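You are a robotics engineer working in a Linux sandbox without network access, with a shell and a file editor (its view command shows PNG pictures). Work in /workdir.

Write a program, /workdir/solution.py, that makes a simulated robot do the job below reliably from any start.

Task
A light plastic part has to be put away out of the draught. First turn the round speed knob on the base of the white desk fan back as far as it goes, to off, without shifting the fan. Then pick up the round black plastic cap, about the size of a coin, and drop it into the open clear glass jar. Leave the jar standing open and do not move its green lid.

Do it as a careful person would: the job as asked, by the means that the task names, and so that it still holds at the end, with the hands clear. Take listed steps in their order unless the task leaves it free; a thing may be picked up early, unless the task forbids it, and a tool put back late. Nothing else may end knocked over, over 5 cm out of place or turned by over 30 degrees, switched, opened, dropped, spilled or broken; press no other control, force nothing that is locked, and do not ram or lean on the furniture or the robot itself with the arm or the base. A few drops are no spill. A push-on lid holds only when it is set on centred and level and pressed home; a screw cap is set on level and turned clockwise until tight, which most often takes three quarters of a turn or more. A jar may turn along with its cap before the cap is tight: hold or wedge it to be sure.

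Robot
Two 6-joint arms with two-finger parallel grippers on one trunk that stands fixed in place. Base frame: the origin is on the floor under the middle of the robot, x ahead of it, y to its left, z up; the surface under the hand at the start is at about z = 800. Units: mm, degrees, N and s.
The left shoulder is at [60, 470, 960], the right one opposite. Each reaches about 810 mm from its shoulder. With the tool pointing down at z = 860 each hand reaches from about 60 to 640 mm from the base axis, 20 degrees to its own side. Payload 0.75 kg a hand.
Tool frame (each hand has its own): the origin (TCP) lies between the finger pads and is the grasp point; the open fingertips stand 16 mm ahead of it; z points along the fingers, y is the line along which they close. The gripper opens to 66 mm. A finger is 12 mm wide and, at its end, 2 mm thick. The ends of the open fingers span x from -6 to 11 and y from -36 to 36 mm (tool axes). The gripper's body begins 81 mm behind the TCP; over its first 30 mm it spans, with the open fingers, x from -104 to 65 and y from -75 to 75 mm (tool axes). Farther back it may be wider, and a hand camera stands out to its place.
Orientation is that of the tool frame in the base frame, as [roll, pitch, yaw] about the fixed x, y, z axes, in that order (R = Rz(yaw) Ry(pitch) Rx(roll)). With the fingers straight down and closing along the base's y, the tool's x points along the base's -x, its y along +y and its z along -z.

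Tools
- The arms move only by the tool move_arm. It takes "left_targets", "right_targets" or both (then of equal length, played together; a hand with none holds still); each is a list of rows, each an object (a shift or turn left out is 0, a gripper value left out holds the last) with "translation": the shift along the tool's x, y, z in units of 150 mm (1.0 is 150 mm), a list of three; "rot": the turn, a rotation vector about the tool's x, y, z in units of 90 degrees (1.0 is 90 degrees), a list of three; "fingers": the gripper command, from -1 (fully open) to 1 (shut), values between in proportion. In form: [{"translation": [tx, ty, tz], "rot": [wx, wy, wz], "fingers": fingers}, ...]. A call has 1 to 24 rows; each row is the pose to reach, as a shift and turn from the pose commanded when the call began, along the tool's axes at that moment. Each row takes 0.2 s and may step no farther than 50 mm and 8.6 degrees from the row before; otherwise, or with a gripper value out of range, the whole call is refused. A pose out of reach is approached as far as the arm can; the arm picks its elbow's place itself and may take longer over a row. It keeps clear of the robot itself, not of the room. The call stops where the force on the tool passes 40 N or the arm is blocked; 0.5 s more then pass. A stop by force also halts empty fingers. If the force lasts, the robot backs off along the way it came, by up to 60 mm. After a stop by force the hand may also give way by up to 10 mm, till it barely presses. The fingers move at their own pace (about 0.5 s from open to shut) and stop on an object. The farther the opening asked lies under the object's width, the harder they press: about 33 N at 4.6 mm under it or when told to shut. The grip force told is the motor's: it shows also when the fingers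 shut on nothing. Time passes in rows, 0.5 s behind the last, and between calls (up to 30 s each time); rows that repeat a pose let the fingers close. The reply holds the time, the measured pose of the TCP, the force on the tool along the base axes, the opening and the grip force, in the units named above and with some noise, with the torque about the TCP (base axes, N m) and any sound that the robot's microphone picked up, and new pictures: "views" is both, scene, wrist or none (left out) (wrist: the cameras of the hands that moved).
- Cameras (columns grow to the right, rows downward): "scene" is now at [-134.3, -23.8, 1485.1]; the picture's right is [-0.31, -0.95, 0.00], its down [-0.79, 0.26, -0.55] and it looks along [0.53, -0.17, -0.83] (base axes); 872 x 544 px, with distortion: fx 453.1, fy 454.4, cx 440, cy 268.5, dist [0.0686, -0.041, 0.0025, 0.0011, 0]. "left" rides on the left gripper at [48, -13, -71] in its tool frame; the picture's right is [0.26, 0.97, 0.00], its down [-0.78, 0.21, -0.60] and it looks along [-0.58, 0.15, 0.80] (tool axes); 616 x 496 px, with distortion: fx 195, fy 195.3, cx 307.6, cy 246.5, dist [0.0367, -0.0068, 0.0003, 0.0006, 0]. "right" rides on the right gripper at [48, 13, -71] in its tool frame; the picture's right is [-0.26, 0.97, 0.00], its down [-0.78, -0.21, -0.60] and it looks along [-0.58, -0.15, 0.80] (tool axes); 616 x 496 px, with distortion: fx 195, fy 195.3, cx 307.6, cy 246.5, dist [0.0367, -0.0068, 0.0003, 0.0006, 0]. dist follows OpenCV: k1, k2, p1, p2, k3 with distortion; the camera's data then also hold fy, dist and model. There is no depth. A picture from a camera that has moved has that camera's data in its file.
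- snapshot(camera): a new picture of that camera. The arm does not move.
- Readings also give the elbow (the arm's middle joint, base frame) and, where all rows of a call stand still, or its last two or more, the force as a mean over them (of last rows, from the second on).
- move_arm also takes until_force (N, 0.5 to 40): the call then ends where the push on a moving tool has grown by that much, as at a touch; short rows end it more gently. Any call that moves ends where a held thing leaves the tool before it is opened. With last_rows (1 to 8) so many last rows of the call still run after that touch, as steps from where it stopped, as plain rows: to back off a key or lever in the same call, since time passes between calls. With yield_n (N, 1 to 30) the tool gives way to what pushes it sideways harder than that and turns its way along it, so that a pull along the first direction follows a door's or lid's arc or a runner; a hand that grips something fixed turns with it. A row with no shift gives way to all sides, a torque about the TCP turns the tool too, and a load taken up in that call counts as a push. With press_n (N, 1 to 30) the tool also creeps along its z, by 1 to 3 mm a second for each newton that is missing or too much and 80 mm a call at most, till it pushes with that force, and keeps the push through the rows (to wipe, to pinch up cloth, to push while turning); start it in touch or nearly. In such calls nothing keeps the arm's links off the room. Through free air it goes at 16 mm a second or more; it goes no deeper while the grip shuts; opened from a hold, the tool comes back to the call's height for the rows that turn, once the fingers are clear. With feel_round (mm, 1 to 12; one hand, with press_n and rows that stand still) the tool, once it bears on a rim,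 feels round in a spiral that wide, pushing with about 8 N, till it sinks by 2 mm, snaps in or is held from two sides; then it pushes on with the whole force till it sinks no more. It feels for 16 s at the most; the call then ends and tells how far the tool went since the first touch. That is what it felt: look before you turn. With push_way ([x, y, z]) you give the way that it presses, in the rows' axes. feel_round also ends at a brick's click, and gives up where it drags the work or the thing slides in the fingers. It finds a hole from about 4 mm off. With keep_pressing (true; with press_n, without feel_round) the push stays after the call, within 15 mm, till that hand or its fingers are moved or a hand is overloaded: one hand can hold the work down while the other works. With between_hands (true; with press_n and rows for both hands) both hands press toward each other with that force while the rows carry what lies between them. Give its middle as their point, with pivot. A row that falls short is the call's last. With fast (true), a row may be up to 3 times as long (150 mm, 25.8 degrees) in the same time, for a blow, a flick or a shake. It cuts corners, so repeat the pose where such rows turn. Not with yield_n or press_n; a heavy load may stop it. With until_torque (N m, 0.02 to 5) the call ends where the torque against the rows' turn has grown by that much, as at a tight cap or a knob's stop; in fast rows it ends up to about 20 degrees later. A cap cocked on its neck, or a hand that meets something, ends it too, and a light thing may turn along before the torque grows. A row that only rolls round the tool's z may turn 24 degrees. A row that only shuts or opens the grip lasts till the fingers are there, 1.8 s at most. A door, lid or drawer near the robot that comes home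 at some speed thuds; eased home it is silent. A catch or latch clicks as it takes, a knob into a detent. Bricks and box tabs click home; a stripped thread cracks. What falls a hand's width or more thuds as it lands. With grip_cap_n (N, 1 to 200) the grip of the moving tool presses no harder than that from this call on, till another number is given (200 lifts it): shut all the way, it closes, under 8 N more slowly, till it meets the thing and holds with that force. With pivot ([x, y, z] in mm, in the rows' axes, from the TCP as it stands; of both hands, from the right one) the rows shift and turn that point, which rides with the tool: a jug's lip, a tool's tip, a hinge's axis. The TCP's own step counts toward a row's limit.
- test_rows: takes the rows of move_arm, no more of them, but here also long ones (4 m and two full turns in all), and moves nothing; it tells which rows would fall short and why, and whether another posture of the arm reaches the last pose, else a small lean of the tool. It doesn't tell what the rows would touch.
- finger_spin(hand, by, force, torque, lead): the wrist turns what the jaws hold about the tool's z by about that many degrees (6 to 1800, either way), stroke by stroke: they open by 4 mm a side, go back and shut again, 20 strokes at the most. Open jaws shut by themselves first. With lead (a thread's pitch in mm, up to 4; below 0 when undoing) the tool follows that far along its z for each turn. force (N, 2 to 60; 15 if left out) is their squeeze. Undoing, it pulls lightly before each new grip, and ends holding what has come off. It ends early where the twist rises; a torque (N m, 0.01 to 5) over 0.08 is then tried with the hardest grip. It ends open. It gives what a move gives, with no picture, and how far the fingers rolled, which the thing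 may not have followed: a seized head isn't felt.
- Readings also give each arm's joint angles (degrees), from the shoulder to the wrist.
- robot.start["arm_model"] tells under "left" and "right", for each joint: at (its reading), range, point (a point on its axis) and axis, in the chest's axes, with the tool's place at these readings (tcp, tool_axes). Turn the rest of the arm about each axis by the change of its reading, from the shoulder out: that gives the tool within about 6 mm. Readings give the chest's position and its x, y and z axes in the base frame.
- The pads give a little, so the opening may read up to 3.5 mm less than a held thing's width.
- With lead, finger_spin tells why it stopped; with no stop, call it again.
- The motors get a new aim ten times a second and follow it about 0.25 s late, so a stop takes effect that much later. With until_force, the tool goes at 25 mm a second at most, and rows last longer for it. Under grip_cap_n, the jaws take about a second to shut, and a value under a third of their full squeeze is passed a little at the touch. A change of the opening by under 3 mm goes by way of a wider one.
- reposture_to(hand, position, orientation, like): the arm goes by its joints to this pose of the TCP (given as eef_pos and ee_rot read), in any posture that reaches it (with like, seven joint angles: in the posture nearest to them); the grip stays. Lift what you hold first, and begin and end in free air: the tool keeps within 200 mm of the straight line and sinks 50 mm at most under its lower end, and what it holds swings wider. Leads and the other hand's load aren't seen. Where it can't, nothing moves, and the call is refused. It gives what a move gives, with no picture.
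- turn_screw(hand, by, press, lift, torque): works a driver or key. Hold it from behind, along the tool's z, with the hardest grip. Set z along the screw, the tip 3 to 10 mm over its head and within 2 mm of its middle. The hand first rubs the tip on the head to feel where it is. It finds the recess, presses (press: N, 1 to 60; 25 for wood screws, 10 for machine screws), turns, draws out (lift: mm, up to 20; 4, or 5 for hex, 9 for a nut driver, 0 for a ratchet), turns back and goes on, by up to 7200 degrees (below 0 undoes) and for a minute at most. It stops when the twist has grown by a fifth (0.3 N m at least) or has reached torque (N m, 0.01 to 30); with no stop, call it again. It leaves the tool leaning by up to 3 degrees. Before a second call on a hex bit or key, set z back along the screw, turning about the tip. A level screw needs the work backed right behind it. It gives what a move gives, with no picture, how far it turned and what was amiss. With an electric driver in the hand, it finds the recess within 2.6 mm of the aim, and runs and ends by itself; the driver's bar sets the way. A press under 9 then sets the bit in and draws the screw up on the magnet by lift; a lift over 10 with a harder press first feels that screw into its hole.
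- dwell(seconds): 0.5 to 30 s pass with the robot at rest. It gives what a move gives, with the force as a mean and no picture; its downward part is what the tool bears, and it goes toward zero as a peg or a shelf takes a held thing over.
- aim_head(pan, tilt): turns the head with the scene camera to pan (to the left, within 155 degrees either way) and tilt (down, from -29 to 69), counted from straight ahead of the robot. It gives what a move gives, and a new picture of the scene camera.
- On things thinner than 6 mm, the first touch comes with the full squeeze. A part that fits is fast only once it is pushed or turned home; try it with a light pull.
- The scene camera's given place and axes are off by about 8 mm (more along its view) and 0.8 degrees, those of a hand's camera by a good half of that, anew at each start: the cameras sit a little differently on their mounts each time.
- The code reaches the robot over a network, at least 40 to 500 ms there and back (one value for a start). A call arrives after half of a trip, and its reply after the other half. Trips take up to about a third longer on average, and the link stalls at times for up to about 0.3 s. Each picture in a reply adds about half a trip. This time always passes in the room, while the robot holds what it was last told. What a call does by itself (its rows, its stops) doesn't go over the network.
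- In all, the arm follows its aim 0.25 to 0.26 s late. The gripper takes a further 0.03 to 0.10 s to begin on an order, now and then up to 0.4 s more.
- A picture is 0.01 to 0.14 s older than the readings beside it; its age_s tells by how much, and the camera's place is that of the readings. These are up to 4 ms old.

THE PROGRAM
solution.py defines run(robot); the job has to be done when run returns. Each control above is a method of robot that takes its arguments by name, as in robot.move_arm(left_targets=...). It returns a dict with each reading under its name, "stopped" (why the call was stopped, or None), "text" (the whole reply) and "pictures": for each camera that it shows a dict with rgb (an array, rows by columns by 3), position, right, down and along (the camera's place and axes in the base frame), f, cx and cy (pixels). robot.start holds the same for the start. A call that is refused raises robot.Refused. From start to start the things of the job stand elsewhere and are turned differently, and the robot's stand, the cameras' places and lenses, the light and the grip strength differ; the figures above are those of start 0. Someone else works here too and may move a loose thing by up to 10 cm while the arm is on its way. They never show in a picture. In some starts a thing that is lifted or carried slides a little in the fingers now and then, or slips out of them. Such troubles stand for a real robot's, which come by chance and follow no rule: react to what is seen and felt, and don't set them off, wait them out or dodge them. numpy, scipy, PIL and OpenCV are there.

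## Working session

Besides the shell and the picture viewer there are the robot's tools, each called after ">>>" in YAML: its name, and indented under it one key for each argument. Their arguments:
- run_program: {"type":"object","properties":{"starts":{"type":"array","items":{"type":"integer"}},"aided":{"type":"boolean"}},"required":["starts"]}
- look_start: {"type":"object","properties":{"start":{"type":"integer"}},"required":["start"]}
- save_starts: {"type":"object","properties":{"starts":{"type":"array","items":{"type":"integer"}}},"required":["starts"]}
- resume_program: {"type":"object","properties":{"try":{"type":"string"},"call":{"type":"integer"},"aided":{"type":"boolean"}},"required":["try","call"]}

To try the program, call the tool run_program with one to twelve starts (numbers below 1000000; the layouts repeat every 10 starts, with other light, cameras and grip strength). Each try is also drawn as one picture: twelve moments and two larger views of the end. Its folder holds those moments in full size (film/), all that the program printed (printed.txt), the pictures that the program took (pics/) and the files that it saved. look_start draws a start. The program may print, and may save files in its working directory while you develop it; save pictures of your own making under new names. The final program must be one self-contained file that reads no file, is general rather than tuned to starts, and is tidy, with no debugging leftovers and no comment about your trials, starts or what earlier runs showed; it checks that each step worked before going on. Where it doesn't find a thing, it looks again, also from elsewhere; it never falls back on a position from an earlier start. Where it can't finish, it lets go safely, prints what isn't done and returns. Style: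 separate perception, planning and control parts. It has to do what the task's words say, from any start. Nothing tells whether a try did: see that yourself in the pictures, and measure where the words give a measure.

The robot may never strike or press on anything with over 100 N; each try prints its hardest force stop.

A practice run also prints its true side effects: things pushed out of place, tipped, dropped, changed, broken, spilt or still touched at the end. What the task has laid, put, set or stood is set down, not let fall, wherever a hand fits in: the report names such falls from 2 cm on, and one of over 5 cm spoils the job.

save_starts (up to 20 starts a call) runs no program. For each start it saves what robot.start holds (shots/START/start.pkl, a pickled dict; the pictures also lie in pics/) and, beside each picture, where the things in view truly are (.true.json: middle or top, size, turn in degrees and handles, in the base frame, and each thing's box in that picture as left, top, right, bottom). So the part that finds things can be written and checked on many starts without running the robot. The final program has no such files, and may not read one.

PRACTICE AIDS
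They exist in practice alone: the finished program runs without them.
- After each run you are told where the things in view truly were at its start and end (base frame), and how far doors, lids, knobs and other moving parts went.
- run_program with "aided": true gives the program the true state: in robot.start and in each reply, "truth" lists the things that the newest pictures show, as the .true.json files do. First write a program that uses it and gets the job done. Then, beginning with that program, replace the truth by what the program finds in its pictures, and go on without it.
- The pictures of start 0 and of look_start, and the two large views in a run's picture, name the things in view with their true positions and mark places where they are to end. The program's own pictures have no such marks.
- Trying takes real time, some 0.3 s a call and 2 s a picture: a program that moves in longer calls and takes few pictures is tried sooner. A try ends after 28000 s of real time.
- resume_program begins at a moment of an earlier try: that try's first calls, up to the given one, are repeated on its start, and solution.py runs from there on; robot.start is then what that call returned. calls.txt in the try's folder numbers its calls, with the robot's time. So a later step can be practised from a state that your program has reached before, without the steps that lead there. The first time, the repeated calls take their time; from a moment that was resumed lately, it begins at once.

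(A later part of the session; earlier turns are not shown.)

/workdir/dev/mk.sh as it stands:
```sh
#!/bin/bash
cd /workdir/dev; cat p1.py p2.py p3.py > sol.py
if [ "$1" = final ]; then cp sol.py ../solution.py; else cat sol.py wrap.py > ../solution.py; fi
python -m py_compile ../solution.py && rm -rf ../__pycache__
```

>>> run_program:
  starts: [45]
  aided: true

```text
start 45: the program ran to its end; ended at 3 s after 2 calls; force stops 0; side effects: none; picture: runs/020_start45/film.png
truly, at the start (base frame, mm): desk fan speed dial middle [530.0, -310.0, 847.0], turned to 80.0 degrees (shut 0.0, open 120.0); hinge cap middle [342.0, -127.0, 805.0], turned -144.0 degrees; nut jar middle [433.0, -111.0, 844.0], turned -69.0 degrees; spray bottle trigger middle [400.0, 289.0, 1025.0], turned to -0.0 degrees (shut 0.0, open 20.0); desk fan vanes middle [530.0, -338.0, 1065.0], turned to 17140.7 degrees (shut 0.0, open 180.0); spray bottle middle [400.0, 253.0, 935.0], turned -90.0 degrees; cleaning rag middle [423.0, 498.0, 801.0], its own corners [[316.0, 595.0, 801.0], [324.0, 397.0, 801.0], [523.0, 405.0, 801.0], [515.0, 602.0, 801.0]], 100% lying open; desk fan middle [530.0, -380.0, 999.0], turned 180.0 degrees; radio board middle [585.0, 435.0, 809.0], turned -114.0 degrees; lamp driver board middle [575.0, 540.0, 809.0], turned -71.0 degrees; cross-head terminal screw middle [573.0, 294.0, 828.0], turned to 0.0 degrees (shut 0.0, open 340.0); terminal block middle [575.0, 310.0, 813.0], turned -97.0 degrees; sooted glass fuse middle [646.0, 492.0, 803.0], turned -55.0 degrees; stripped cable end middle [681.0, 343.0, 820.0], turned -70.0 degrees; cable lug block middle [690.0, 320.0, 812.0], turned -70.0 degrees; cleaning brush middle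 [565.0, 170.0, 817.0], turned -78.0 degrees
truly, at the end (base frame, mm): desk fan speed dial middle [530.0, -310.0, 847.0], turned to 80.0 degrees (shut 0.0, open 120.0); hinge cap middle [342.0, -127.0, 805.0], turned -144.0 degrees; nut jar middle [433.0, -111.0, 844.0], turned -69.0 degrees; spray bottle trigger middle [400.0, 289.0, 1025.0], turned to -0.0 degrees (shut 0.0, open 20.0); desk fan vanes middle [530.0, -338.0, 1065.0], turned to 25587.8 degrees (shut 0.0, open 180.0); desk fan middle [530.0, -380.0, 999.0], turned 180.0 degrees; spray bottle middle [400.0, 253.0, 935.0], turned -90.0 degrees; cleaning rag middle [423.0, 498.0, 801.0], its own corners [[316.0, 595.0, 801.0], [324.0, 397.0, 801.0], [523.0, 405.0, 801.0], [515.0, 602.0, 801.0]], 100% lying open; radio board middle [585.0, 435.0, 809.0], turned -114.0 degrees; lamp driver board middle [575.0, 540.0, 809.0], turned -71.0 degrees; cross-head terminal screw middle [573.0, 294.0, 828.0], turned to 0.0 degrees (shut 0.0, open 340.0); terminal block middle [575.0, 310.0, 813.0], turned -97.0 degrees; sooted glass fuse middle [646.0, 492.0, 803.0], turned -55.0 degrees; stripped cable end middle [681.0, 343.0, 820.0], turned -70.0 degrees
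truly, parts that move: desk fan speed dial turns from 0 (shut) to 120 (open) degrees: 80 at the start, 80 to 80 on the way, 80 at the end; spray bottle trigger turns from 0 (shut) to 20 (open) degrees: -0 at the start, -0 to -0 on the way, -0 at the end; desk fan vanes turns from 0 (shut) to 180 (open) degrees: 17140.7 at the start, 17140.7 to 25587.8 on the way, 25587.8 at the end; cross-head terminal screw turns from 0 (shut) to 340 (open) degrees: 0 at the start, 0 to 0 on the way, 0 at the end
time: 1.8
left_eef_pos: [507.6, 470.7, 1160.8]
left_ee_rot: [-179.9, -0.4, -179.7]
left_wrist_force: [-18.7, 0.2, -13.3]
left_ft_torque: [0.07, -0.18, 0.09]
left_grip_width: 66.1
left_grip_force: 0.1
left_joint angles: [-0.1, 30.7, 0.0, 24.1, 0.1, 125.7, 0.2]
left_elbow: [264.1, 470.0, 1188.0]
left hand out of reach, approached as far as the arm can: row 6 (row 6: joint 5 at its end (1 is at the shoulder); short by 8.0 mm and 0.0 degrees)
right_eef_pos: [305.1, -286.5, 1105.7]
right_ee_rot: [-179.6, -0.4, -179.9]
r
[ 507.6  470.7 1160.8]
[ 407.6  470.7 1160.8] [ 414.9  469.3 1156.7]
```

```bash
cd /workdir/dev; ./mk.sh final; cmp sol.py ../solution.py && wc -l ../solution.py; grep -n 'open(\|pickle\|truth\b\|print(' ../solution.py; awk 'length>100' ../solution.py; ls /workdir
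```

```text
1356 ../solution.py
667:    def in_the_open(self, point, eye):
957:        self.offset, self.twist = np.zeros(3), np.eye(3)    # from the readings to the truth
1210:                if self.world.in_the_open(cap, view.place)]
1331:            print(f"Trying again, because {trouble}.")
1344:        print(f"The knob is at its stop, {fan_step.shift():.0f} mm from where it was first seen.")
1349:        print("The cap lies in the jar.")
1351:        print(f"Not done: {' and '.join(to_do)}, because {trouble}.")
1356:            print(f"Not done: the hand is not free and clear, because {trouble}.")
dev
pics
runs
shots
solution.py
start0
```

>>> run_program:
  starts: [50,52,53,54,56,57,58,59,61,65,67,71]

```text
start 50: the program ran to its end; ended at 229 s after 118 calls; force stops 0; side effects: none; picture: runs/021_start50/film.png
truly, at the start (base frame, mm): desk fan speed dial middle [480.0, -260.0, 847.0], turned to 80.0 degrees (shut 0.0, open 120.0); hinge cap middle [407.0, -102.0, 805.0], turned 173.0 degrees; nut jar middle [293.0, -2.0, 844.0], turned 135.0 degrees; desk fan vanes middle [480.0, -288.0, 1065.0], turned to 18709.0 degrees (shut 0.0, open 180.0); desk fan middle [480.0, -330.0, 999.0], turned 180.0 degrees; lid middle [380.0, 130.0, 807.0], turned -90.0 degrees; spray bottle trigger middle [350.0, 339.0, 1025.0], turned to -0.0 degrees (shut 0.0, open 20.0); spray bottle middle [350.0, 302.0, 935.0], turned -90.0 degrees; kitchen scale middle [558.0, 30.0, 809.0], turned 0.0 degrees; cleaning brush middle [515.0, 220.0, 817.0], turned -78.0 degrees; kitchen scale tare button middle [613.0, -56.0, 819.0], slid to -0.0 (shut 0.0, open 2.0); lid middle [610.0, 250.0, 847.0], turned -120.0 degrees
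truly, at the end (base frame, mm): desk fan speed dial middle [480.0, -260.0, 847.0], turned to -0.0 degrees (shut 0.0, open 120.0); hinge cap middle [290.0, -15.0, 809.0], turned 133.0 degrees; nut jar middle [293.0, -2.0, 844.0], turned 135.0 degrees; spray bottle trigger middle [350.0, 339.0, 1025.0], turned to -0.0 degrees (shut 0.0, open 20.0); lid middle [380.0, 130.0, 807.0], turned -90.0 degrees; spray bottle middle [350.0, 302.0, 935.0], turned -90.0 degrees; desk fan vanes middle [480.0, -288.0, 1065.0], turned to 223453.3 degrees (shut 0.0, open 180.0); kitchen scale middle [558.0, 30.0, 809.0], turned 0.0 degrees; cleaning rag middle [373.0, 548.0, 801.0], its own corners [[266.0, 645.0, 801.0], [274.0, 447.0, 801.0], [473.0, 455.0, 801.0], [465.0, 652.0, 801.0]], 100% lying open; desk fan middle [480.0, -330.0, 999.0], turned -180.0 degrees; cleaning brush middle [515.0, 220.0, 817.0], turned -78.0 degrees; kitchen scale tare button middle [613.0, -56.0, 819.0], slid to -0.0 (shut 0.0, open 2.0)
truly, parts that move: desk fan speed dial turns from 0 (shut) to 120 (open) degrees: 80 at the start, -0 to 80.3 on the way, -0 at the end; desk fan vanes turns from 0 (shut) to 180 (open) degrees: 18709 at the start, 18709 to 223453 on the way, 223453 at the end; spray bottle trigger turns from 0 (shut) to 20 (open) degrees: -0 at the start, -0 to -0 on the way, -0 at the end; kitchen scale tare button slides from 0 (shut) to 2 (open) mm: -0 at the start, -0 to -0 on the way, -0 at the end; middle right small parts cabinet drawer slides from 0 (shut) to 117 (open) mm: 0 at the start, 0 to 0 on the way, 0 at the end; top right small parts cabinet drawer slides from 0 (shut) to 117 (open) mm: 0 at the start, 0 to 0 on the way, 0 at the end; bottom right small parts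 cabinet drawer slides from 0 (shut) to 117 (open) mm: 0 at the start, 0 to 0 on the way, 0 at the end; desk lamp switch slides from 0 (shut) to 2 (open) mm: -0 at the start, -0 to -0 on the way, -0 at the end
The knob is at its stop, 0 mm from where it was first seen.
Trying again, because the fingers did not shut on the cap.
The cap lies in the jar.

start 52: the program ran to its end; ended at 200 s after 99 calls; force stops 0; side effects: none; picture: runs/021_start52/film.png
truly, at the start (base frame, mm): desk fan speed dial middle [480.0, -260.0, 847.0], turned to 80.0 degrees (shut 0.0, open 120.0); hinge cap middle [409.0, -166.0, 805.0], turned 172.0 degrees; nut jar middle [346.0, -53.0, 844.0], turned -65.0 degrees; spray bottle trigger middle [350.0, 339.0, 1025.0], turned to -0.0 degrees (shut 0.0, open 20.0); desk fan vanes middle [480.0, -288.0, 1065.0], turned to 17368.4 degrees (shut 0.0, open 180.0); desk fan middle [480.0, -330.0, 999.0], turned 180.0 degrees; spray bottle middle [350.0, 302.0, 935.0], turned -90.0 degrees; cleaning rag middle [373.0, 548.0, 801.0], its own corners [[266.0, 645.0, 801.0], [274.0, 447.0, 801.0], [473.0, 455.0, 801.0], [465.0, 652.0, 801.0]], 100% lying open; slotted terminal screw middle [527.0, 376.0, 828.0], turned to 0.0 degrees (shut 0.0, open 340.0); radio board middle [535.0, 485.0, 809.0], turned -114.0 degrees; terminal block middle [525.0, 360.0, 813.0], turned -97.0 degrees; lamp driver board middle [525.0, 590.0, 809.0], turned -71.0 degrees; stripped cable end middle [632.0, 393.0, 820.0], turned -70.0 degrees; cleaning brush middle [515.0, 220.0, 817.0], turned -78.0 degrees; cable lug block middle [640.0, 370.0, 812.0], turned -70.0 degrees; lid middle [610.0, 250.0, 847.0], turned -120.0 degrees
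truly, at the end (base frame, mm): desk fan speed dial middle [480.0, -260.0, 847.0], turned to -0.0 degrees (shut 0.0, open 120.0); hinge cap middle [362.0, -52.0, 809.0], turned -86.0 degrees; nut jar middle [346.0, -53.0, 844.0], turned -65.0 degrees; spray bottle trigger middle [350.0, 339.0, 1025.0], turned to -0.0 degrees (shut 0.0, open 20.0); lid middle [380.0, 130.0, 807.0], turned -90.0 degrees; spray bottle middle [350.0, 302.0, 935.0], turned -90.0 degrees; cleaning rag middle [373.0, 548.0, 801.0], its own corners [[266.0, 645.0, 801.0], [274.0, 447.0, 801.0], [473.0, 455.0, 801.0], [465.0, 652.0, 801.0]], 100% lying open; slotted terminal screw middle [527.0, 376.0, 828.0], turned to 0.0 degrees (shut 0.0, open 340.0); desk fan vanes middle [480.0, -288.0, 1065.0], turned to 211707.3 degrees (shut 0.0, open 180.0); radio board middle [535.0, 485.0, 809.0], turned -114.0 degrees; cross-head terminal screw middle [523.0, 344.0, 828.0], turned to 0.0 degrees (shut 0.0, open 340.0); kitchen scale middle [558.0, 30.0, 809.0], turned 0.0 degrees; terminal block middle [525.0, 360.0, 813.0], turned -97.0 degrees; lamp driver board middle [525.0, 590.0, 809.0], turned -71.0 degrees; desk fan middle [480.0, -330.0, 999.0], turned 180.0 degrees; stripped cable end middle [632.0, 393.0, 820.0], turned -70.0 degrees
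truly, parts that move: desk fan speed dial turns from 0 (shut) to 120 (open) degrees: 80 at the start, -0 to 81.2 on the way, -0 at the end; spray bottle trigger turns from 0 (shut) to 20 (open) degrees: -0 at the start, -0 to -0 on the way, -0 at the end; desk fan vanes turns from 0 (shut) to 180 (open) degrees: 17368.4 at the start, 17368.4 to 211707 on the way, 211707 at the end; slotted terminal screw turns from 0 (shut) to 340 (open) degrees: 0 at the start, 0 to 0 on the way, 0 at the end; kitchen scale tare button slides from 0 (shut) to 2 (open) mm: -0 at the start, -0 to -0 on the way, -0 at the end; middle right small parts cabinet drawer slides from 0 (shut) to 117 (open) mm: 0 at the start, 0 to 0 on the way, 0 at the end; bottom right small parts cabinet drawer slides from 0 (shut) to 117 (open) mm: 0 at the start, 0 to 0 on the way, 0 at the end; cross-head terminal screw turns from 0 (shut) to 340 (open) degrees: 0 at the start, 0 to 0 on the way, 0 at the end
The knob is at its stop, 1 mm from where it was first seen.
The cap lies in the jar.

start 53: the program ran to its end; ended at 175 s after 111 calls; force stops 0; side effects: none; picture: runs/021_start53/film.png
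truly, at the start (base frame, mm): desk fan speed dial middle [480.0, -210.0, 847.0], turned to 80.0 degrees (shut 0.0, open 120.0); hinge cap middle [416.0, -7.0, 805.0], turned -62.0 degrees; nut jar middle [302.0, -29.0, 844.0], turned -161.0 degrees; desk fan vanes middle [480.0, -238.0, 1065.0], turned to 19771.3 degrees (shut 0.0, open 180.0); desk fan middle [480.0, -280.0, 999.0], turned 180.0 degrees; lid middle [380.0, 180.0, 807.0], turned -90.0 degrees; spray bottle trigger middle [350.0, 389.0, 1025.0], turned to -0.0 degrees (shut 0.0, open 20.0); spray bottle middle [350.0, 353.0, 935.0], turned -90.0 degrees; kitchen scale middle [558.0, 80.0, 809.0], turned 0.0 degrees; cleaning brush middle [515.0, 270.0, 817.0], turned -78.0 degrees; kitchen scale tare button middle [613.0, -6.0, 819.0], slid to -0.0 (shut 0.0, open 2.0)
truly, at the end (base frame, mm): desk fan speed dial middle [480.0, -210.0, 847.0], turned to -0.0 degrees (shut 0.0, open 120.0); hinge cap middle [292.0, -39.0, 813.0], turned 24.0 degrees; nut jar middle [302.0, -29.0, 844.0], turned -161.0 degrees; spray bottle trigger middle [350.0, 389.0, 1025.0], turned to -0.0 degrees (shut 0.0, open 20.0); desk fan vanes middle [480.0, -238.0, 1065.0], turned to 234093.0 degrees (shut 0.0, open 180.0); desk fan middle [480.0, -280.0, 999.0], turned -180.0 degrees; lid middle [380.0, 180.0, 807.0], turned -90.0 degrees; kitchen scale middle [558.0, 80.0, 809.0], turned 0.0 degrees; spray bottle middle [350.0, 353.0, 935.0], turned -90.0 degrees; kitchen scale tare button middle [613.0, -6.0, 819.0], slid to -0.0 (shut 0.0, open 2.0); test probe middle [677.0, 3.0, 806.0], turned -95.0 degrees; cleaning brush middle [515.0, 270.0, 817.0], turned -78.0 degrees; cleaning rag middle [373.0, 598.0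, 801.0], its own corners [[266.0, 695.0, 801.0], [274.0, 497.0, 801.0], [473.0, 505.0, 801.0], [465.0, 702.0, 801.0]], 100% lying open; test probe middle [716.0, 43.0, 806.0], turned -86.0 degrees
truly, parts that move: desk fan speed dial turns from 0 (shut) to 120 (open) degrees: 80 at the start, -0 to 82.2 on the way, -0 at the end; desk fan vanes turns from 0 (shut) to 180 (open) degrees: 19771.3 at the start, 19771.3 to 234093 on the way, 234093 at the end; spray bottle trigger turns from 0 (shut) to 20 (open) degrees: -0 at the start, -0 to -0 on the way, -0 at the end; kitchen scale tare button slides from 0 (shut) to 2 (open) mm: -0 at the start, -0 to -0 on the way, -0 at the end; slotted terminal screw turns from 0 (shut) to 340 (open) degrees: 0 at the start, 0 to 0 on the way, 0 at the end; top right small parts cabinet drawer slides from 0 (shut) to 117 (open) mm: 0 at the start, 0 to 0 on the way, 0 at the end; middle right small parts cabinet drawer slides from 0 (shut) to 117 (open) mm: 0 at the start, 0 to 0 on the way, 0 at the end; bottom right small parts cabinet drawer slides from 0 (shut) to 117 (open) mm: 0 at the start, 0 to 0 on the way, 0 at the end
The knob is at its stop, 0 mm from where it was first seen.
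The cap lies in the jar.

start 54: the program ran to its end; ended at 192 s after 121 calls; force stops 0; side effects: none; picture: runs/021_start54/film.png
truly, at the start (base frame, mm): desk fan speed dial middle [480.0, -260.0, 847.0], turned to 80.0 degrees (shut 0.0, open 120.0); hinge cap middle [340.0, -132.0, 805.0], turned -63.0 degrees; nut jar middle [386.0, -43.0, 844.0], turned 146.0 degrees; desk fan vanes middle [480.0, -288.0, 1065.0], turned to 18987.2 degrees (shut 0.0, open 180.0); desk fan middle [480.0, -330.0, 999.0], turned 180.0 degrees; lid middle [380.0, 130.0, 807.0], turned -90.0 degrees; spray bottle trigger middle [350.0, 339.0, 1025.0], turned to -0.0 degrees (shut 0.0, open 20.0); spray bottle middle [350.0, 302.0, 935.0], turned -90.0 degrees; kitchen scale middle [558.0, 30.0, 809.0], turned 0.0 degrees; cleaning brush middle [515.0, 220.0, 817.0], turned -78.0 degrees; kitchen scale tare button middle [613.0, -56.0, 819.0], slid to -0.0 (shut 0.0, open 2.0)
truly, at the end (base frame, mm): desk fan speed dial middle [480.0, -260.0, 847.0], turned to -0.0 degrees (shut 0.0, open 120.0); hinge cap middle [399.0, -49.0, 809.0], turned 165.0 degrees; nut jar middle [386.0, -43.0, 844.0], turned 146.0 degrees; desk fan vanes middle [480.0, -288.0, 1065.0], turned to 182813.4 degrees (shut 0.0, open 180.0); spray bottle trigger middle [350.0, 339.0, 1025.0], turned to -0.0 degrees (shut 0.0, open 20.0); desk fan middle [480.0, -330.0, 999.0], turned -180.0 degrees; kitchen scale middle [558.0, 30.0, 809.0], turned 0.0 degrees; kitchen scale tare button middle [613.0, -56.0, 819.0], slid to -0.0 (shut 0.0, open 2.0); lid middle [380.0, 130.0, 807.0], turned -90.0 degrees; spray bottle middle [350.0, 302.0, 935.0], turned -90.0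 degrees; test probe middle [677.0, -47.0, 806.0], turned -95.0 degrees; cleaning brush middle [515.0, 220.0, 817.0], turned -78.0 degrees; test probe middle [716.0, -7.0, 806.0], turned -86.0 degrees; cleaning rag middle [373.0, 548.0, 801.0], its own corners [[266.0, 645.0, 801.0], [274.0, 447.0, 801.0], [473.0, 455.0, 801.0], [465.0, 652.0, 801.0]], 100% lying open; top right small parts cabinet drawer middle [818.0, -155.0, 960.0], slid to 0.0 (shut 0.0, open 117.0); lid middle [610.0, 250.0, 847.0], turned -120.0 degrees
truly, parts that move: desk fan speed dial turns from 0 (shut) to 120 (open) degrees: 80 at the start, -0 to 80.2 on the way, -0 at the end; desk fan vanes turns from 0 (shut) to 180 (open) degrees: 18987.2 at the start, 18987.2 to 182813 on the way, 182813 at the end; spray bottle trigger turns from 0 (shut) to 20 (open) degrees: -0 at the start, -0 to -0 on the way, -0 at the end; kitchen scale tare button slides from 0 (shut) to 2 (open) mm: -0 at the start, -0 to -0 on the way, -0 at the end; middle right small parts cabinet drawer slides from 0 (shut) to 117 (open) mm: 0 at the start, 0 to 0 on the way, 0 at the end; top right small parts cabinet drawer slides from 0 (shut) to 117 (open) mm: 0 at the start, 0 to 0 on the way, 0 at the end; bottom right small parts cabinet drawer slides from 0 (shut) to 117 (open) mm: 0 at the start, 0 to 0 on the way, 0 at the end; desk lamp switch slides from 0 (shut) to 2 (open) mm: -0 at the start, -0 to -0 on the way, -0 at the end
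The knob is at its stop, 1 mm from where it was first seen.
Trying again, because the fingers did not shut on the cap.
The cap lies in the jar.

start 56: the program ran to its end; ended at 210 s after 130 calls; force stops 0; side effects: none; picture: runs/021_start56/film.png
truly, at the start (base frame, mm): desk fan speed dial middle [480.0, -210.0, 847.0], turned to 80.0 degrees (shut 0.0, open 120.0); hinge cap middle [382.0, -45.0, 805.0], turned 116.0 degrees; nut jar middle [313.0, -39.0, 844.0], turned -121.0 degrees; desk fan vanes middle [480.0, -238.0, 1065.0], turned to 18203.1 degrees (shut 0.0, open 180.0); desk fan middle [480.0, -280.0, 999.0], turned 180.0 degrees; lid middle [380.0, 180.0, 807.0], turned -90.0 degrees; spray bottle middle [350.0, 353.0, 935.0], turned -90.0 degrees; kitchen scale middle [558.0, 80.0, 809.0], turned 0.0 degrees; kitchen scale tare button middle [613.0, -6.0, 819.0], slid to -0.0 (shut 0.0, open 2.0); cleaning brush middle [515.0, 270.0, 817.0], turned -78.0 degrees
truly, at the end (base frame, mm): desk fan speed dial middle [479.0, -210.0, 847.0], turned to -0.0 degrees (shut 0.0, open 120.0); hinge cap middle [358.0, 58.0, 809.0], turned 49.0 degrees; nut jar middle [353.0, 46.0, 844.0], turned -127.0 degrees; spray bottle trigger middle [350.0, 389.0, 1025.0], turned to -0.0 degrees (shut 0.0, open 20.0); desk fan vanes middle [479.0, -238.0, 1065.0], turned to 228345.6 degrees (shut 0.0, open 180.0); desk fan middle [480.0, -280.0, 999.0], turned -180.0 degrees; lid middle [380.0, 180.0, 807.0], turned -90.0 degrees; kitchen scale middle [558.0, 80.0, 809.0], turned 0.0 degrees; kitchen scale tare button middle [613.0, -6.0, 819.0], slid to -0.0 (shut 0.0, open 2.0); spray bottle middle [350.0, 353.0, 935.0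], turned -90.0 degrees; test probe middle [677.0, 3.0, 806.0], turned -95.0 degrees; cleaning brush middle [515.0, 270.0, 817.0], turned -78.0 degrees; cleaning rag middle [373.0, 598.0, 801.0], its own corners [[266.0, 695.0, 801.0], [274.0, 497.0, 801.0], [473.0, 505.0, 801.0], [465.0, 702.0, 801.0]], 100% lying open; test probe middle [716.0, 43.0, 806.0], turned -86.0 degrees
truly, parts that move: desk fan speed dial turns from 0 (shut) to 120 (open) degrees: 80 at the start, -0 to 80.9 on the way, -0 at the end; desk fan vanes turns from 0 (shut) to 180 (open) degrees: 18203.1 at the start, 18203.1 to 228346 on the way, 228346 at the end; kitchen scale tare button slides from 0 (shut) to 2 (open) mm: -0 at the start, -0 to -0 on the way, -0 at the end; spray bottle trigger turns from 0 (shut) to 20 (open) degrees: -0 at the start, -0 to -0 on the way, -0 at the end; middle right small parts cabinet drawer slides from 0 (shut) to 117 (open) mm: 0 at the start, 0 to 0 on the way, 0 at the end; top right small parts cabinet drawer slides from 0 (shut) to 117 (open) mm: 0 at the start, 0 to 0 on the way, 0 at the end; bottom right small parts cabinet drawer slides from 0 (shut) to 117 (open) mm: 0 at the start, 0 to 0 on the way, 0 at the end; desk lamp switch slides from 0 (shut) to 2 (open) mm: -0 at the start, -0 to -0 on the way, -0 at the end
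The knob is at its stop, 1 mm from where it was first seen.
Trying again, because the jar has been moved.
The cap lies in the jar.

start 57: the program ran to its end; ended at 252 s after 133 calls; force stops 0; side effects: none; picture: runs/021_start57/film.png
truly, at the start (base frame, mm): desk fan speed dial middle [530.0, -210.0, 847.0], turned to 80.0 degrees (shut 0.0, open 120.0); hinge cap middle [479.0, -10.0, 805.0], turned -72.0 degrees; nut jar middle [397.0, 79.0, 844.0], turned 9.0 degrees; desk fan vanes middle [530.0, -238.0, 1065.0], turned to 18101.9 degrees (shut 0.0, open 180.0); lid middle [430.0, 180.0, 807.0], turned -90.0 degrees; spray bottle trigger middle [400.0, 389.0, 1025.0], turned to -0.0 degrees (shut 0.0, open 20.0); desk fan middle [530.0, -280.0, 999.0], turned 180.0 degrees; spray bottle middle [400.0, 352.0, 935.0], turned -90.0 degrees; cleaning brush middle [565.0, 270.0, 817.0], turned -78.0 degrees; kitchen scale middle [608.0, 80.0, 809.0], turned 0.0 degrees; spares drawer middle [473.0, 180.0, 680.0], slid to 0.0 (shut 0.0, open 300.0)
truly, at the end (base frame, mm): desk fan speed dial middle [529.0, -210.0, 847.0], turned to -0.0 degrees (shut 0.0, open 120.0); hinge cap middle [396.0, 72.0, 813.0], turned -140.0 degrees; nut jar middle [397.0, 79.0, 844.0], turned 9.0 degrees; spray bottle trigger middle [400.0, 389.0, 1025.0], turned to -0.0 degrees (shut 0.0, open 20.0); lid middle [430.0, 180.0, 807.0], turned -90.0 degrees; spray bottle middle [400.0, 352.0, 935.0], turned -90.0 degrees; desk fan vanes middle [529.0, -238.0, 1065.0], turned to 235402.3 degrees (shut 0.0, open 180.0); kitchen scale middle [608.0, 80.0, 809.0], turned 0.0 degrees; desk fan middle [530.0, -280.0, 999.0], turned -180.0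 degrees; spares drawer middle [473.0, 180.0, 680.0], slid to 0.0 (shut 0.0, open 300.0); cleaning brush middle [565.0, 270.0, 817.0], turned -78.0 degrees; cleaning rag middle [423.0, 598.0, 801.0], its own corners [[316.0, 695.0, 801.0], [324.0, 497.0, 801.0], [523.0, 505.0, 801.0], [515.0, 702.0, 801.0]], 100% lying open; kitchen scale tare button middle [663.0, -6.0, 819.0], slid to -0.0 (shut 0.0, open 2.0)
truly, parts that move: desk fan speed dial turns from 0 (shut) to 120 (open) degrees: 80 at the start, -0 to 80.2 on the way, -0 at the end; desk fan vanes turns from 0 (shut) to 180 (open) degrees: 18101.9 at the start, 18101.9 to 235402 on the way, 235402 at the end; spray bottle trigger turns from 0 (shut) to 20 (open) degrees: -0 at the start, -0 to -0 on the way, -0 at the end; spares drawer slides from 0 (shut) to 300 (open) mm: 0 at the start, 0 to 0 on the way, 0 at the end; kitchen scale tare button slides from 0 (shut) to 2 (open) mm: -0 at the start, -0 to -0 on the way, -0 at the end; middle right small parts cabinet drawer slides from 0 (shut) to 117 (open) mm: 0 at the start, 0 to 0 on the way, 0 at the end; top right small parts cabinet drawer slides from 0 (shut) to 117 (open) mm: 0 at the start, 0 to 0 on the way, 0 at the end; bottom right small parts cabinet drawer slides from 0 (shut) to 117 (open) mm: 0 at the start, 0 to 0 on the way, 0 at the end
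The knob is at its stop, 2 mm from where it was first seen.
The cap lies in the jar.

start 58: the program ran to its end; ended at 197 s after 110 calls; force stops 0; side effects: none; picture: runs/021_start58/film.png
truly, at the start (base frame, mm): desk fan speed dial middle [530.0, -260.0, 847.0], turned to 80.0 degrees (shut 0.0, open 120.0); hinge cap middle [420.0, -185.0, 805.0], turned 138.0 degrees; nut jar middle [391.0, -92.0, 844.0], turned -59.0 degrees; desk fan vanes middle [530.0, -288.0, 1065.0], turned to 18051.3 degrees (shut 0.0, open 180.0); desk fan middle [530.0, -330.0, 999.0], turned 180.0 degrees; lid middle [430.0, 130.0, 807.0], turned -90.0 degrees; spray bottle trigger middle [400.0, 339.0, 1025.0], turned to -0.0 degrees (shut 0.0, open 20.0); spray bottle middle [400.0, 303.0, 935.0], turned -90.0 degrees; kitchen scale middle [608.0, 30.0, 809.0], turned 0.0 degrees; cleaning brush middle [565.0, 220.0, 817.0], turned -78.0 degrees; spares drawer middle [473.0, 130.0, 680.0], slid to 0.0 (shut 0.0, open 300.0)
truly, at the end (base frame, mm): desk fan speed dial middle [530.0, -260.0, 847.0], turned to 0.0 degrees (shut 0.0, open 120.0); hinge cap middle [383.0, -76.0, 809.0], turned 139.0 degrees; nut jar middle [391.0, -92.0, 844.0], turned -59.0 degrees; spray bottle trigger middle [400.0, 339.0, 1025.0], turned to -0.0 degrees (shut 0.0, open 20.0); lid middle [430.0, 130.0, 807.0], turned -90.0 degrees; desk fan vanes middle [530.0, -288.0, 1065.0], turned to 185789.9 degrees (shut 0.0, open 180.0); kitchen scale middle [608.0, 30.0, 809.0], turned 0.0 degrees; spray bottle middle [400.0, 303.0, 935.0], turned -90.0 degrees; desk fan middle [530.0, -330.0, 999.0], turned 180.0 degrees; kitchen scale tare button middle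 [663.0, -56.0, 819.0], slid to -0.0 (shut 0.0, open 2.0); cleaning brush middle [565.0, 220.0, 817.0], turned -78.0 degrees; spares drawer middle [473.0, 130.0, 680.0], slid to 0.0 (shut 0.0, open 300.0); cleaning rag middle [423.0, 548.0, 801.0], its own corners [[316.0, 645.0, 801.0], [324.0, 447.0, 801.0], [523.0, 455.0, 801.0], [515.0, 652.0, 801.0]], 100% lying open; test probe middle [727.0, -47.0, 806.0], turned -95.0 degrees
truly, parts that move: desk fan speed dial turns from 0 (shut) to 120 (open) degrees: 80 at the start, -0 to 80 on the way, 0 at the end; desk fan vanes turns from 0 (shut) to 180 (open) degrees: 18051.3 at the start, 18051.3 to 185790 on the way, 185790 at the end; spray bottle trigger turns from 0 (shut) to 20 (open) degrees: -0 at the start, -0 to -0 on the way, -0 at the end; spares drawer slides from 0 (shut) to 300 (open) mm: 0 at the start, 0 to 0 on the way, 0 at the end; kitchen scale tare button slides from 0 (shut) to 2 (open) mm: -0 at the start, -0 to -0 on the way, -0 at the end; middle right small parts cabinet drawer slides from 0 (shut) to 117 (open) mm: 0 at the start, 0 to 0 on the way, 0 at the end; top right small parts cabinet drawer slides from 0 (shut) to 117 (open) mm: 0 at the start, 0 to 0 on the way, 0 at the end; bottom right small parts cabinet drawer slides from 0 (shut) to 117 (open) mm: 0 at the start, 0 to 0 on the way, 0 at the end
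The knob is at its stop, 0 mm from where it was first seen.
Trying again, because the fingers did not shut on the cap.
The cap lies in the jar.

start 59: the program ran to its end; ended at 196 s after 101 calls; force stops 0; side effects: none; picture: runs/021_start59/film.png
truly, at the start (base frame, mm): desk fan speed dial middle [480.0, -260.0, 847.0], turned to 80.0 degrees (shut 0.0, open 120.0); hinge cap middle [321.0, -117.0, 805.0], turned 118.0 degrees; nut jar middle [370.0, -11.0, 844.0], turned -163.0 degrees; spray bottle trigger middle [350.0, 339.0, 1025.0], turned to -0.0 degrees (shut 0.0, open 20.0); desk fan vanes middle [480.0, -288.0, 1065.0], turned to 17039.5 degrees (shut 0.0, open 180.0); spray bottle middle [350.0, 302.0, 935.0], turned -90.0 degrees; cleaning rag middle [373.0, 548.0, 801.0], its own corners [[266.0, 645.0, 801.0], [274.0, 447.0, 801.0], [473.0, 455.0, 801.0], [465.0, 652.0, 801.0]], 100% lying open; desk fan middle [480.0, -330.0, 999.0], turned 180.0 degrees; slotted terminal screw middle [527.0, 376.0, 828.0], turned to 0.0 degrees (shut 0.0, open 340.0); radio board middle [535.0, 485.0, 809.0], turned -114.0 degrees; cross-head terminal screw middle [523.0, 344.0, 828.0], turned to 0.0 degrees (shut 0.0, open 340.0); terminal block middle [525.0, 360.0, 813.0], turned -97.0 degrees; lamp driver board middle [525.0, 590.0, 809.0], turned -71.0 degrees; sooted glass fuse middle [596.0, 542.0, 803.0], turned -55.0 degrees; stripped cable end middle [632.0, 393.0, 820.0], turned -70.0 degrees; cable lug block middle [640.0, 370.0, 812.0], turned -70.0 degrees
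truly, at the end (base frame, mm): desk fan speed dial middle [480.0, -260.0, 847.0], turned to -0.0 degrees (shut 0.0, open 120.0); hinge cap middle [387.0, 0.0, 813.0], turned 115.0 degrees; nut jar middle [370.0, -11.0, 844.0], turned -163.0 degrees; spray bottle trigger middle [350.0, 339.0, 1025.0], turned to -0.0 degrees (shut 0.0, open 20.0); desk fan vanes middle [480.0, -288.0, 1065.0], turned to 210142.8 degrees (shut 0.0, open 180.0); spray bottle middle [350.0, 302.0, 935.0], turned -90.0 degrees; cleaning rag middle [373.0, 548.0, 801.0], its own corners [[266.0, 645.0, 801.0], [274.0, 447.0, 801.0], [473.0, 455.0, 801.0], [465.0, 652.0, 801.0]], 100% lying open; desk fan middle [480.0, -330.0, 999.0], turned -180.0 degrees; radio board middle [535.0, 485.0, 809.0], turned -114.0 degrees; lid middle [380.0, 130.0, 807.0], turned -90.0 degrees; terminal block middle [525.0, 360.0, 813.0], turned -97.0 degrees; kitchen scale middle [558.0, 30.0, 809.0], turned 0.0 degrees; lamp driver board middle [525.0, 590.0, 809.0], turned -71.0 degrees; kitchen scale tare button middle [613.0, -56.0, 819.0], slid to -0.0 (shut 0.0, open 2.0); sooted glass fuse middle [596.0, 542.0, 803.0], turned -55.0 degrees; stripped cable end middle [632.0, 393.0, 820.0], turned -70.0 degrees
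truly, parts that move: desk fan speed dial turns from 0 (shut) to 120 (open) degrees: 80 at the start, -0 to 80.8 on the way, -0 at the end; spray bottle trigger turns from 0 (shut) to 20 (open) degrees: -0 at the start, -0 to -0 on the way, -0 at the end; desk fan vanes turns from 0 (shut) to 180 (open) degrees: 17039.5 at the start, 17039.5 to 210143 on the way, 210143 at the end; slotted terminal screw turns from 0 (shut) to 340 (open) degrees: 0 at the start, 0 to 0 on the way, 0 at the end; cross-head terminal screw turns from 0 (shut) to 340 (open) degrees: 0 at the start, 0 to 0 on the way, 0 at the end; kitchen scale tare button slides from 0 (shut) to 2 (open) mm: -0 at the start, -0 to -0 on the way, -0 at the end
The knob is at its stop, 0 mm from where it was first seen.
The cap lies in the jar.

start 61: the program ran to its end; ended at 193 s after 105 calls; force stops 0; side effects: none; picture: runs/021_start61/film.png
truly, at the start (base frame, mm): desk fan speed dial middle [480.0, -210.0, 847.0], turned to 80.0 degrees (shut 0.0, open 120.0); hinge cap middle [434.0, -59.0, 805.0], turned 25.0 degrees; nut jar middle [371.0, 10.0, 844.0], turned -56.0 degrees; desk fan vanes middle [480.0, -238.0, 1065.0], turned to 18405.5 degrees (shut 0.0, open 180.0); desk fan middle [480.0, -280.0, 999.0], turned 180.0 degrees; lid middle [380.0, 180.0, 807.0], turned -90.0 degrees; spray bottle trigger middle [350.0, 389.0, 1025.0], turned to -0.0 degrees (shut 0.0, open 20.0); spray bottle middle [350.0, 352.0, 935.0], turned -90.0 degrees; kitchen scale middle [558.0, 80.0, 809.0], turned 0.0 degrees; cleaning brush middle [515.0, 270.0, 817.0], turned -78.0 degrees; kitchen scale tare button middle [613.0, -6.0, 819.0], slid to -0.0 (shut 0.0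, open 2.0)
truly, at the end (base frame, mm): desk fan speed dial middle [480.0, -210.0, 847.0], turned to -0.0 degrees (shut 0.0, open 120.0); hinge cap middle [374.0, -8.0, 812.0], turned 104.0 degrees; nut jar middle [371.0, 10.0, 844.0], turned -56.0 degrees; spray bottle trigger middle [350.0, 389.0, 1025.0], turned to -0.0 degrees (shut 0.0, open 20.0); desk fan vanes middle [480.0, -238.0, 1065.0], turned to 207169.1 degrees (shut 0.0, open 180.0); desk fan middle [480.0, -280.0, 999.0], turned -180.0 degrees; lid middle [380.0, 180.0, 807.0], turned -90.0 degrees; kitchen scale middle [558.0, 80.0, 809.0], turned 0.0 degrees; spray bottle middle [350.0, 352.0, 935.0], turned -90.0 degrees; kitchen scale tare button middle [613.0, -6.0, 819.0], slid to -0.0 (shut 0.0, open 2.0); test probe middle [677.0, 3.0, 806.0], turned -95.0 degrees; cleaning brush middle [515.0, 270.0, 817.0], turned -78.0 degrees; cleaning rag middle [373.0, 598.0, 801.0], its own corners [[266.0, 695.0, 801.0], [274.0, 497.0, 801.0], [473.0, 505.0, 801.0], [465.0, 702.0, 801.0]], 100% lying open; test probe middle [716.0, 43.0, 806.0], turned -86.0 degrees
truly, parts that move: desk fan speed dial turns from 0 (shut) to 120 (open) degrees: 80 at the start, -0 to 80.4 on the way, -0 at the end; desk fan vanes turns from 0 (shut) to 180 (open) degrees: 18405.5 at the start, 18405.5 to 207169 on the way, 207169 at the end; spray bottle trigger turns from 0 (shut) to 20 (open) degrees: -0 at the start, -0 to -0 on the way, -0 at the end; kitchen scale tare button slides from 0 (shut) to 2 (open) mm: -0 at the start, -0 to -0 on the way, -0 at the end; middle right small parts cabinet drawer slides from 0 (shut) to 117 (open) mm: 0 at the start, 0 to 0 on the way, 0 at the end; top right small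 parts cabinet drawer slides from 0 (shut) to 117 (open) mm: 0 at the start, 0 to 0 on the way, 0 at the end; bottom right small parts cabinet drawer slides from 0 (shut) to 117 (open) mm: 0 at the start, 0 to 0 on the way, 0 at the end
The knob is at its stop, 0 mm from where it was first seen.
The cap lies in the jar.

start 65: the program ran to its end; ended at 216 s after 105 calls; force stops 0; side effects: none; picture: runs/021_start65/film.png
truly, at the start (base frame, mm): desk fan speed dial middle [530.0, -310.0, 847.0], turned to 80.0 degrees (shut 0.0, open 120.0); hinge cap middle [342.0, -127.0, 805.0], turned -144.0 degrees; nut jar middle [433.0, -111.0, 844.0], turned -70.0 degrees; desk fan vanes middle [530.0, -338.0, 1065.0], turned to 18683.7 degrees (shut 0.0, open 180.0); spray bottle trigger middle [400.0, 289.0, 1025.0], turned to -0.0 degrees (shut 0.0, open 20.0); lid middle [430.0, 80.0, 807.0], turned -90.0 degrees; spray bottle middle [400.0, 252.0, 935.0], turned -90.0 degrees; desk fan middle [530.0, -380.0, 999.0], turned 180.0 degrees; cleaning brush middle [565.0, 170.0, 817.0], turned -78.0 degrees; kitchen scale middle [608.0, -20.0, 809.0], turned 0.0 degrees; spares drawer middle [473.0, 80.0, 680.0], slid to 0.0 (shut 0.0, open 300.0)
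truly, at the end (base frame, mm): desk fan speed dial middle [530.0, -310.0, 847.0], turned to -0.0 degrees (shut 0.0, open 120.0); hinge cap middle [475.0, -59.0, 809.0], turned -108.0 degrees; nut jar middle [467.0, -58.0, 844.0], turned -68.0 degrees; lid middle [430.0, 80.0, 807.0], turned -90.0 degrees; spray bottle trigger middle [400.0, 289.0, 1025.0], turned to -0.0 degrees (shut 0.0, open 20.0); desk fan vanes middle [530.0, -338.0, 1065.0], turned to 212111.1 degrees (shut 0.0, open 180.0); kitchen scale middle [608.0, -20.0, 809.0], turned 0.0 degrees; kitchen scale tare button middle [663.0, -106.0, 819.0], slid to -0.0 (shut 0.0, open 2.0); desk fan middle [530.0, -380.0, 999.0], turned -180.0 degrees; spray bottle middle [400.0, 252.0, 935.0], turned -90.0 degrees; cleaning brush middle [565.0, 170.0, 817.0], turned -78.0 degrees; spares drawer middle [473.0, 80.0, 680.0], slid to 0.0 (shut 0.0, open 300.0); test probe middle [727.0, -97.0, 806.0], turned -95.0 degrees; cleaning rag middle [423.0, 498.0, 801.0], its own corners [[316.0, 595.0, 801.0], [324.0, 397.0, 801.0], [523.0, 405.0, 801.0], [515.0, 602.0, 801.0]], 100% lying open; lid middle [660.0, 200.0, 847.0], turned -120.0 degrees; test probe middle [766.0, -57.0, 806.0], turned -86.0 degrees
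truly, parts that move: desk fan speed dial turns from 0 (shut) to 120 (open) degrees: 80 at the start, -0 to 80.5 on the way, -0 at the end; desk fan vanes turns from 0 (shut) to 180 (open) degrees: 18683.7 at the start, 18683.7 to 212111 on the way, 212111 at the end; spray bottle trigger turns from 0 (shut) to 20 (open) degrees: -0 at the start, -0 to -0 on the way, -0 at the end; spares drawer slides from 0 (shut) to 300 (open) mm: 0 at the start, 0 to 0 on the way, 0 at the end; kitchen scale tare button slides from 0 (shut) to 2 (open) mm: -0 at the start, -0 to -0 on the way, -0 at the end; top right small parts cabinet drawer slides from 0 (shut) to 117 (open) mm: 0 at the start, 0 to 0 on the way, 0 at the end; middle right small parts cabinet drawer slides from 0 (shut) to 117 (open) mm: 0 at the start, 0 to 0 on the way, 0 at the end; bottom right small parts cabinet drawer slides from 0 (shut) to 117 (open) mm: 0 at the start, 0 to 0 on the way, 0 at the end
The knob is at its stop, 1 mm from where it was first seen.
Trying again, because the jar has been moved.
The cap lies in the jar.

start 67: the simulator could not run this start; take another

start 71: the program ran to its end; ended at 201 s after 117 calls; force stops 0; side effects: none; picture: runs/021_start71/film.png
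truly, at the start (base frame, mm): desk fan speed dial middle [480.0, -210.0, 847.0], turned to 80.0 degrees (shut 0.0, open 120.0); hinge cap middle [434.0, -59.0, 805.0], turned 25.0 degrees; nut jar middle [371.0, 10.0, 844.0], turned -55.0 degrees; desk fan vanes middle [480.0, -238.0, 1065.0], turned to 18506.6 degrees (shut 0.0, open 180.0); lid middle [380.0, 180.0, 807.0], turned -90.0 degrees; desk fan middle [480.0, -280.0, 999.0], turned 180.0 degrees; spray bottle trigger middle [350.0, 389.0, 1025.0], turned to -0.0 degrees (shut 0.0, open 20.0); spray bottle middle [350.0, 353.0, 935.0], turned -90.0 degrees; kitchen scale middle [558.0, 80.0, 809.0], turned 0.0 degrees; cleaning brush middle [515.0, 270.0, 817.0], turned -78.0 degrees; kitchen scale tare button middle [613.0, -6.0, 819.0], slid to -0.0 (shut 0.0, open 2.0)
truly, at the end (base frame, mm): desk fan speed dial middle [479.0, -210.0, 847.0], turned to -0.0 degrees (shut 0.0, open 120.0); hinge cap middle [434.0, -59.0, 805.0], turned 25.0 degrees; nut jar middle [371.0, 10.0, 844.0], turned -55.0 degrees; desk fan vanes middle [479.0, -238.0, 1065.0], turned to 182360.0 degrees (shut 0.0, open 180.0); spray bottle trigger middle [350.0, 389.0, 1025.0], turned to -0.0 degrees (shut 0.0, open 20.0); desk fan middle [480.0, -280.0, 999.0], turned -180.0 degrees; kitchen scale tare button middle [613.0, -6.0, 819.0], slid to -0.0 (shut 0.0, open 2.0); kitchen scale middle [558.0, 80.0, 809.0], turned 0.0 degrees; spray bottle middle [350.0, 353.0, 935.0], turned -90.0 degrees; lid middle [380.0, 180.0, 807.0], turned -90.0 degrees; test probe middle [677.0, 3.0, 806.0], turned -95.0 degrees; test probe middle [716.0, 43.0, 806.0], turned -86.0 degrees; cleaning rag middle [373.0, 598.0, 801.0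], its own corners [[266.0, 695.0, 801.0], [274.0, 497.0, 801.0], [473.0, 505.0, 801.0], [465.0, 702.0, 801.0]], 100% lying open; top right small parts cabinet drawer middle [818.0, -105.0, 960.0], slid to 0.0 (shut 0.0, open 117.0); cleaning brush middle [515.0, 270.0, 817.0], turned -78.0 degrees; middle right small parts cabinet drawer middle [818.0, -105.0, 893.0], slid to 0.0 (shut 0.0, open 117.0)
truly, parts that move: desk fan speed dial turns from 0 (shut) to 120 (open) degrees: 80 at the start, -0 to 81 on the way, -0 at the end; desk fan vanes turns from 0 (shut) to 180 (open) degrees: 18506.6 at the start, 18506.6 to 182360 on the way, 182360 at the end; spray bottle trigger turns from 0 (shut) to 20 (open) degrees: -0 at the start, -0 to -0 on the way, -0 at the end; kitchen scale tare button slides from 0 (shut) to 2 (open) mm: -0 at the start, -0 to -0 on the way, -0 at the end; middle right small parts cabinet drawer slides from 0 (shut) to 117 (open) mm: 0 at the start, 0 to 0 on the way, 0 at the end; top right small parts cabinet drawer slides from 0 (shut) to 117 (open) mm: 0 at the start, 0 to 0 on the way, 0 at the end; bottom right small parts cabinet drawer slides from 0 (shut) to 117 (open) mm: 0 at the start, 0 to 0 on the way, 0 at the end
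Trying again, because the knob has not stayed at its stop.
Trying again, because the knob has not stayed at its stop.
Trying again, because the knob has not stayed at its stop.
Not done: the fan is not turned off and the cap is not seen in the jar, because the knob has not stayed at its stop.
```

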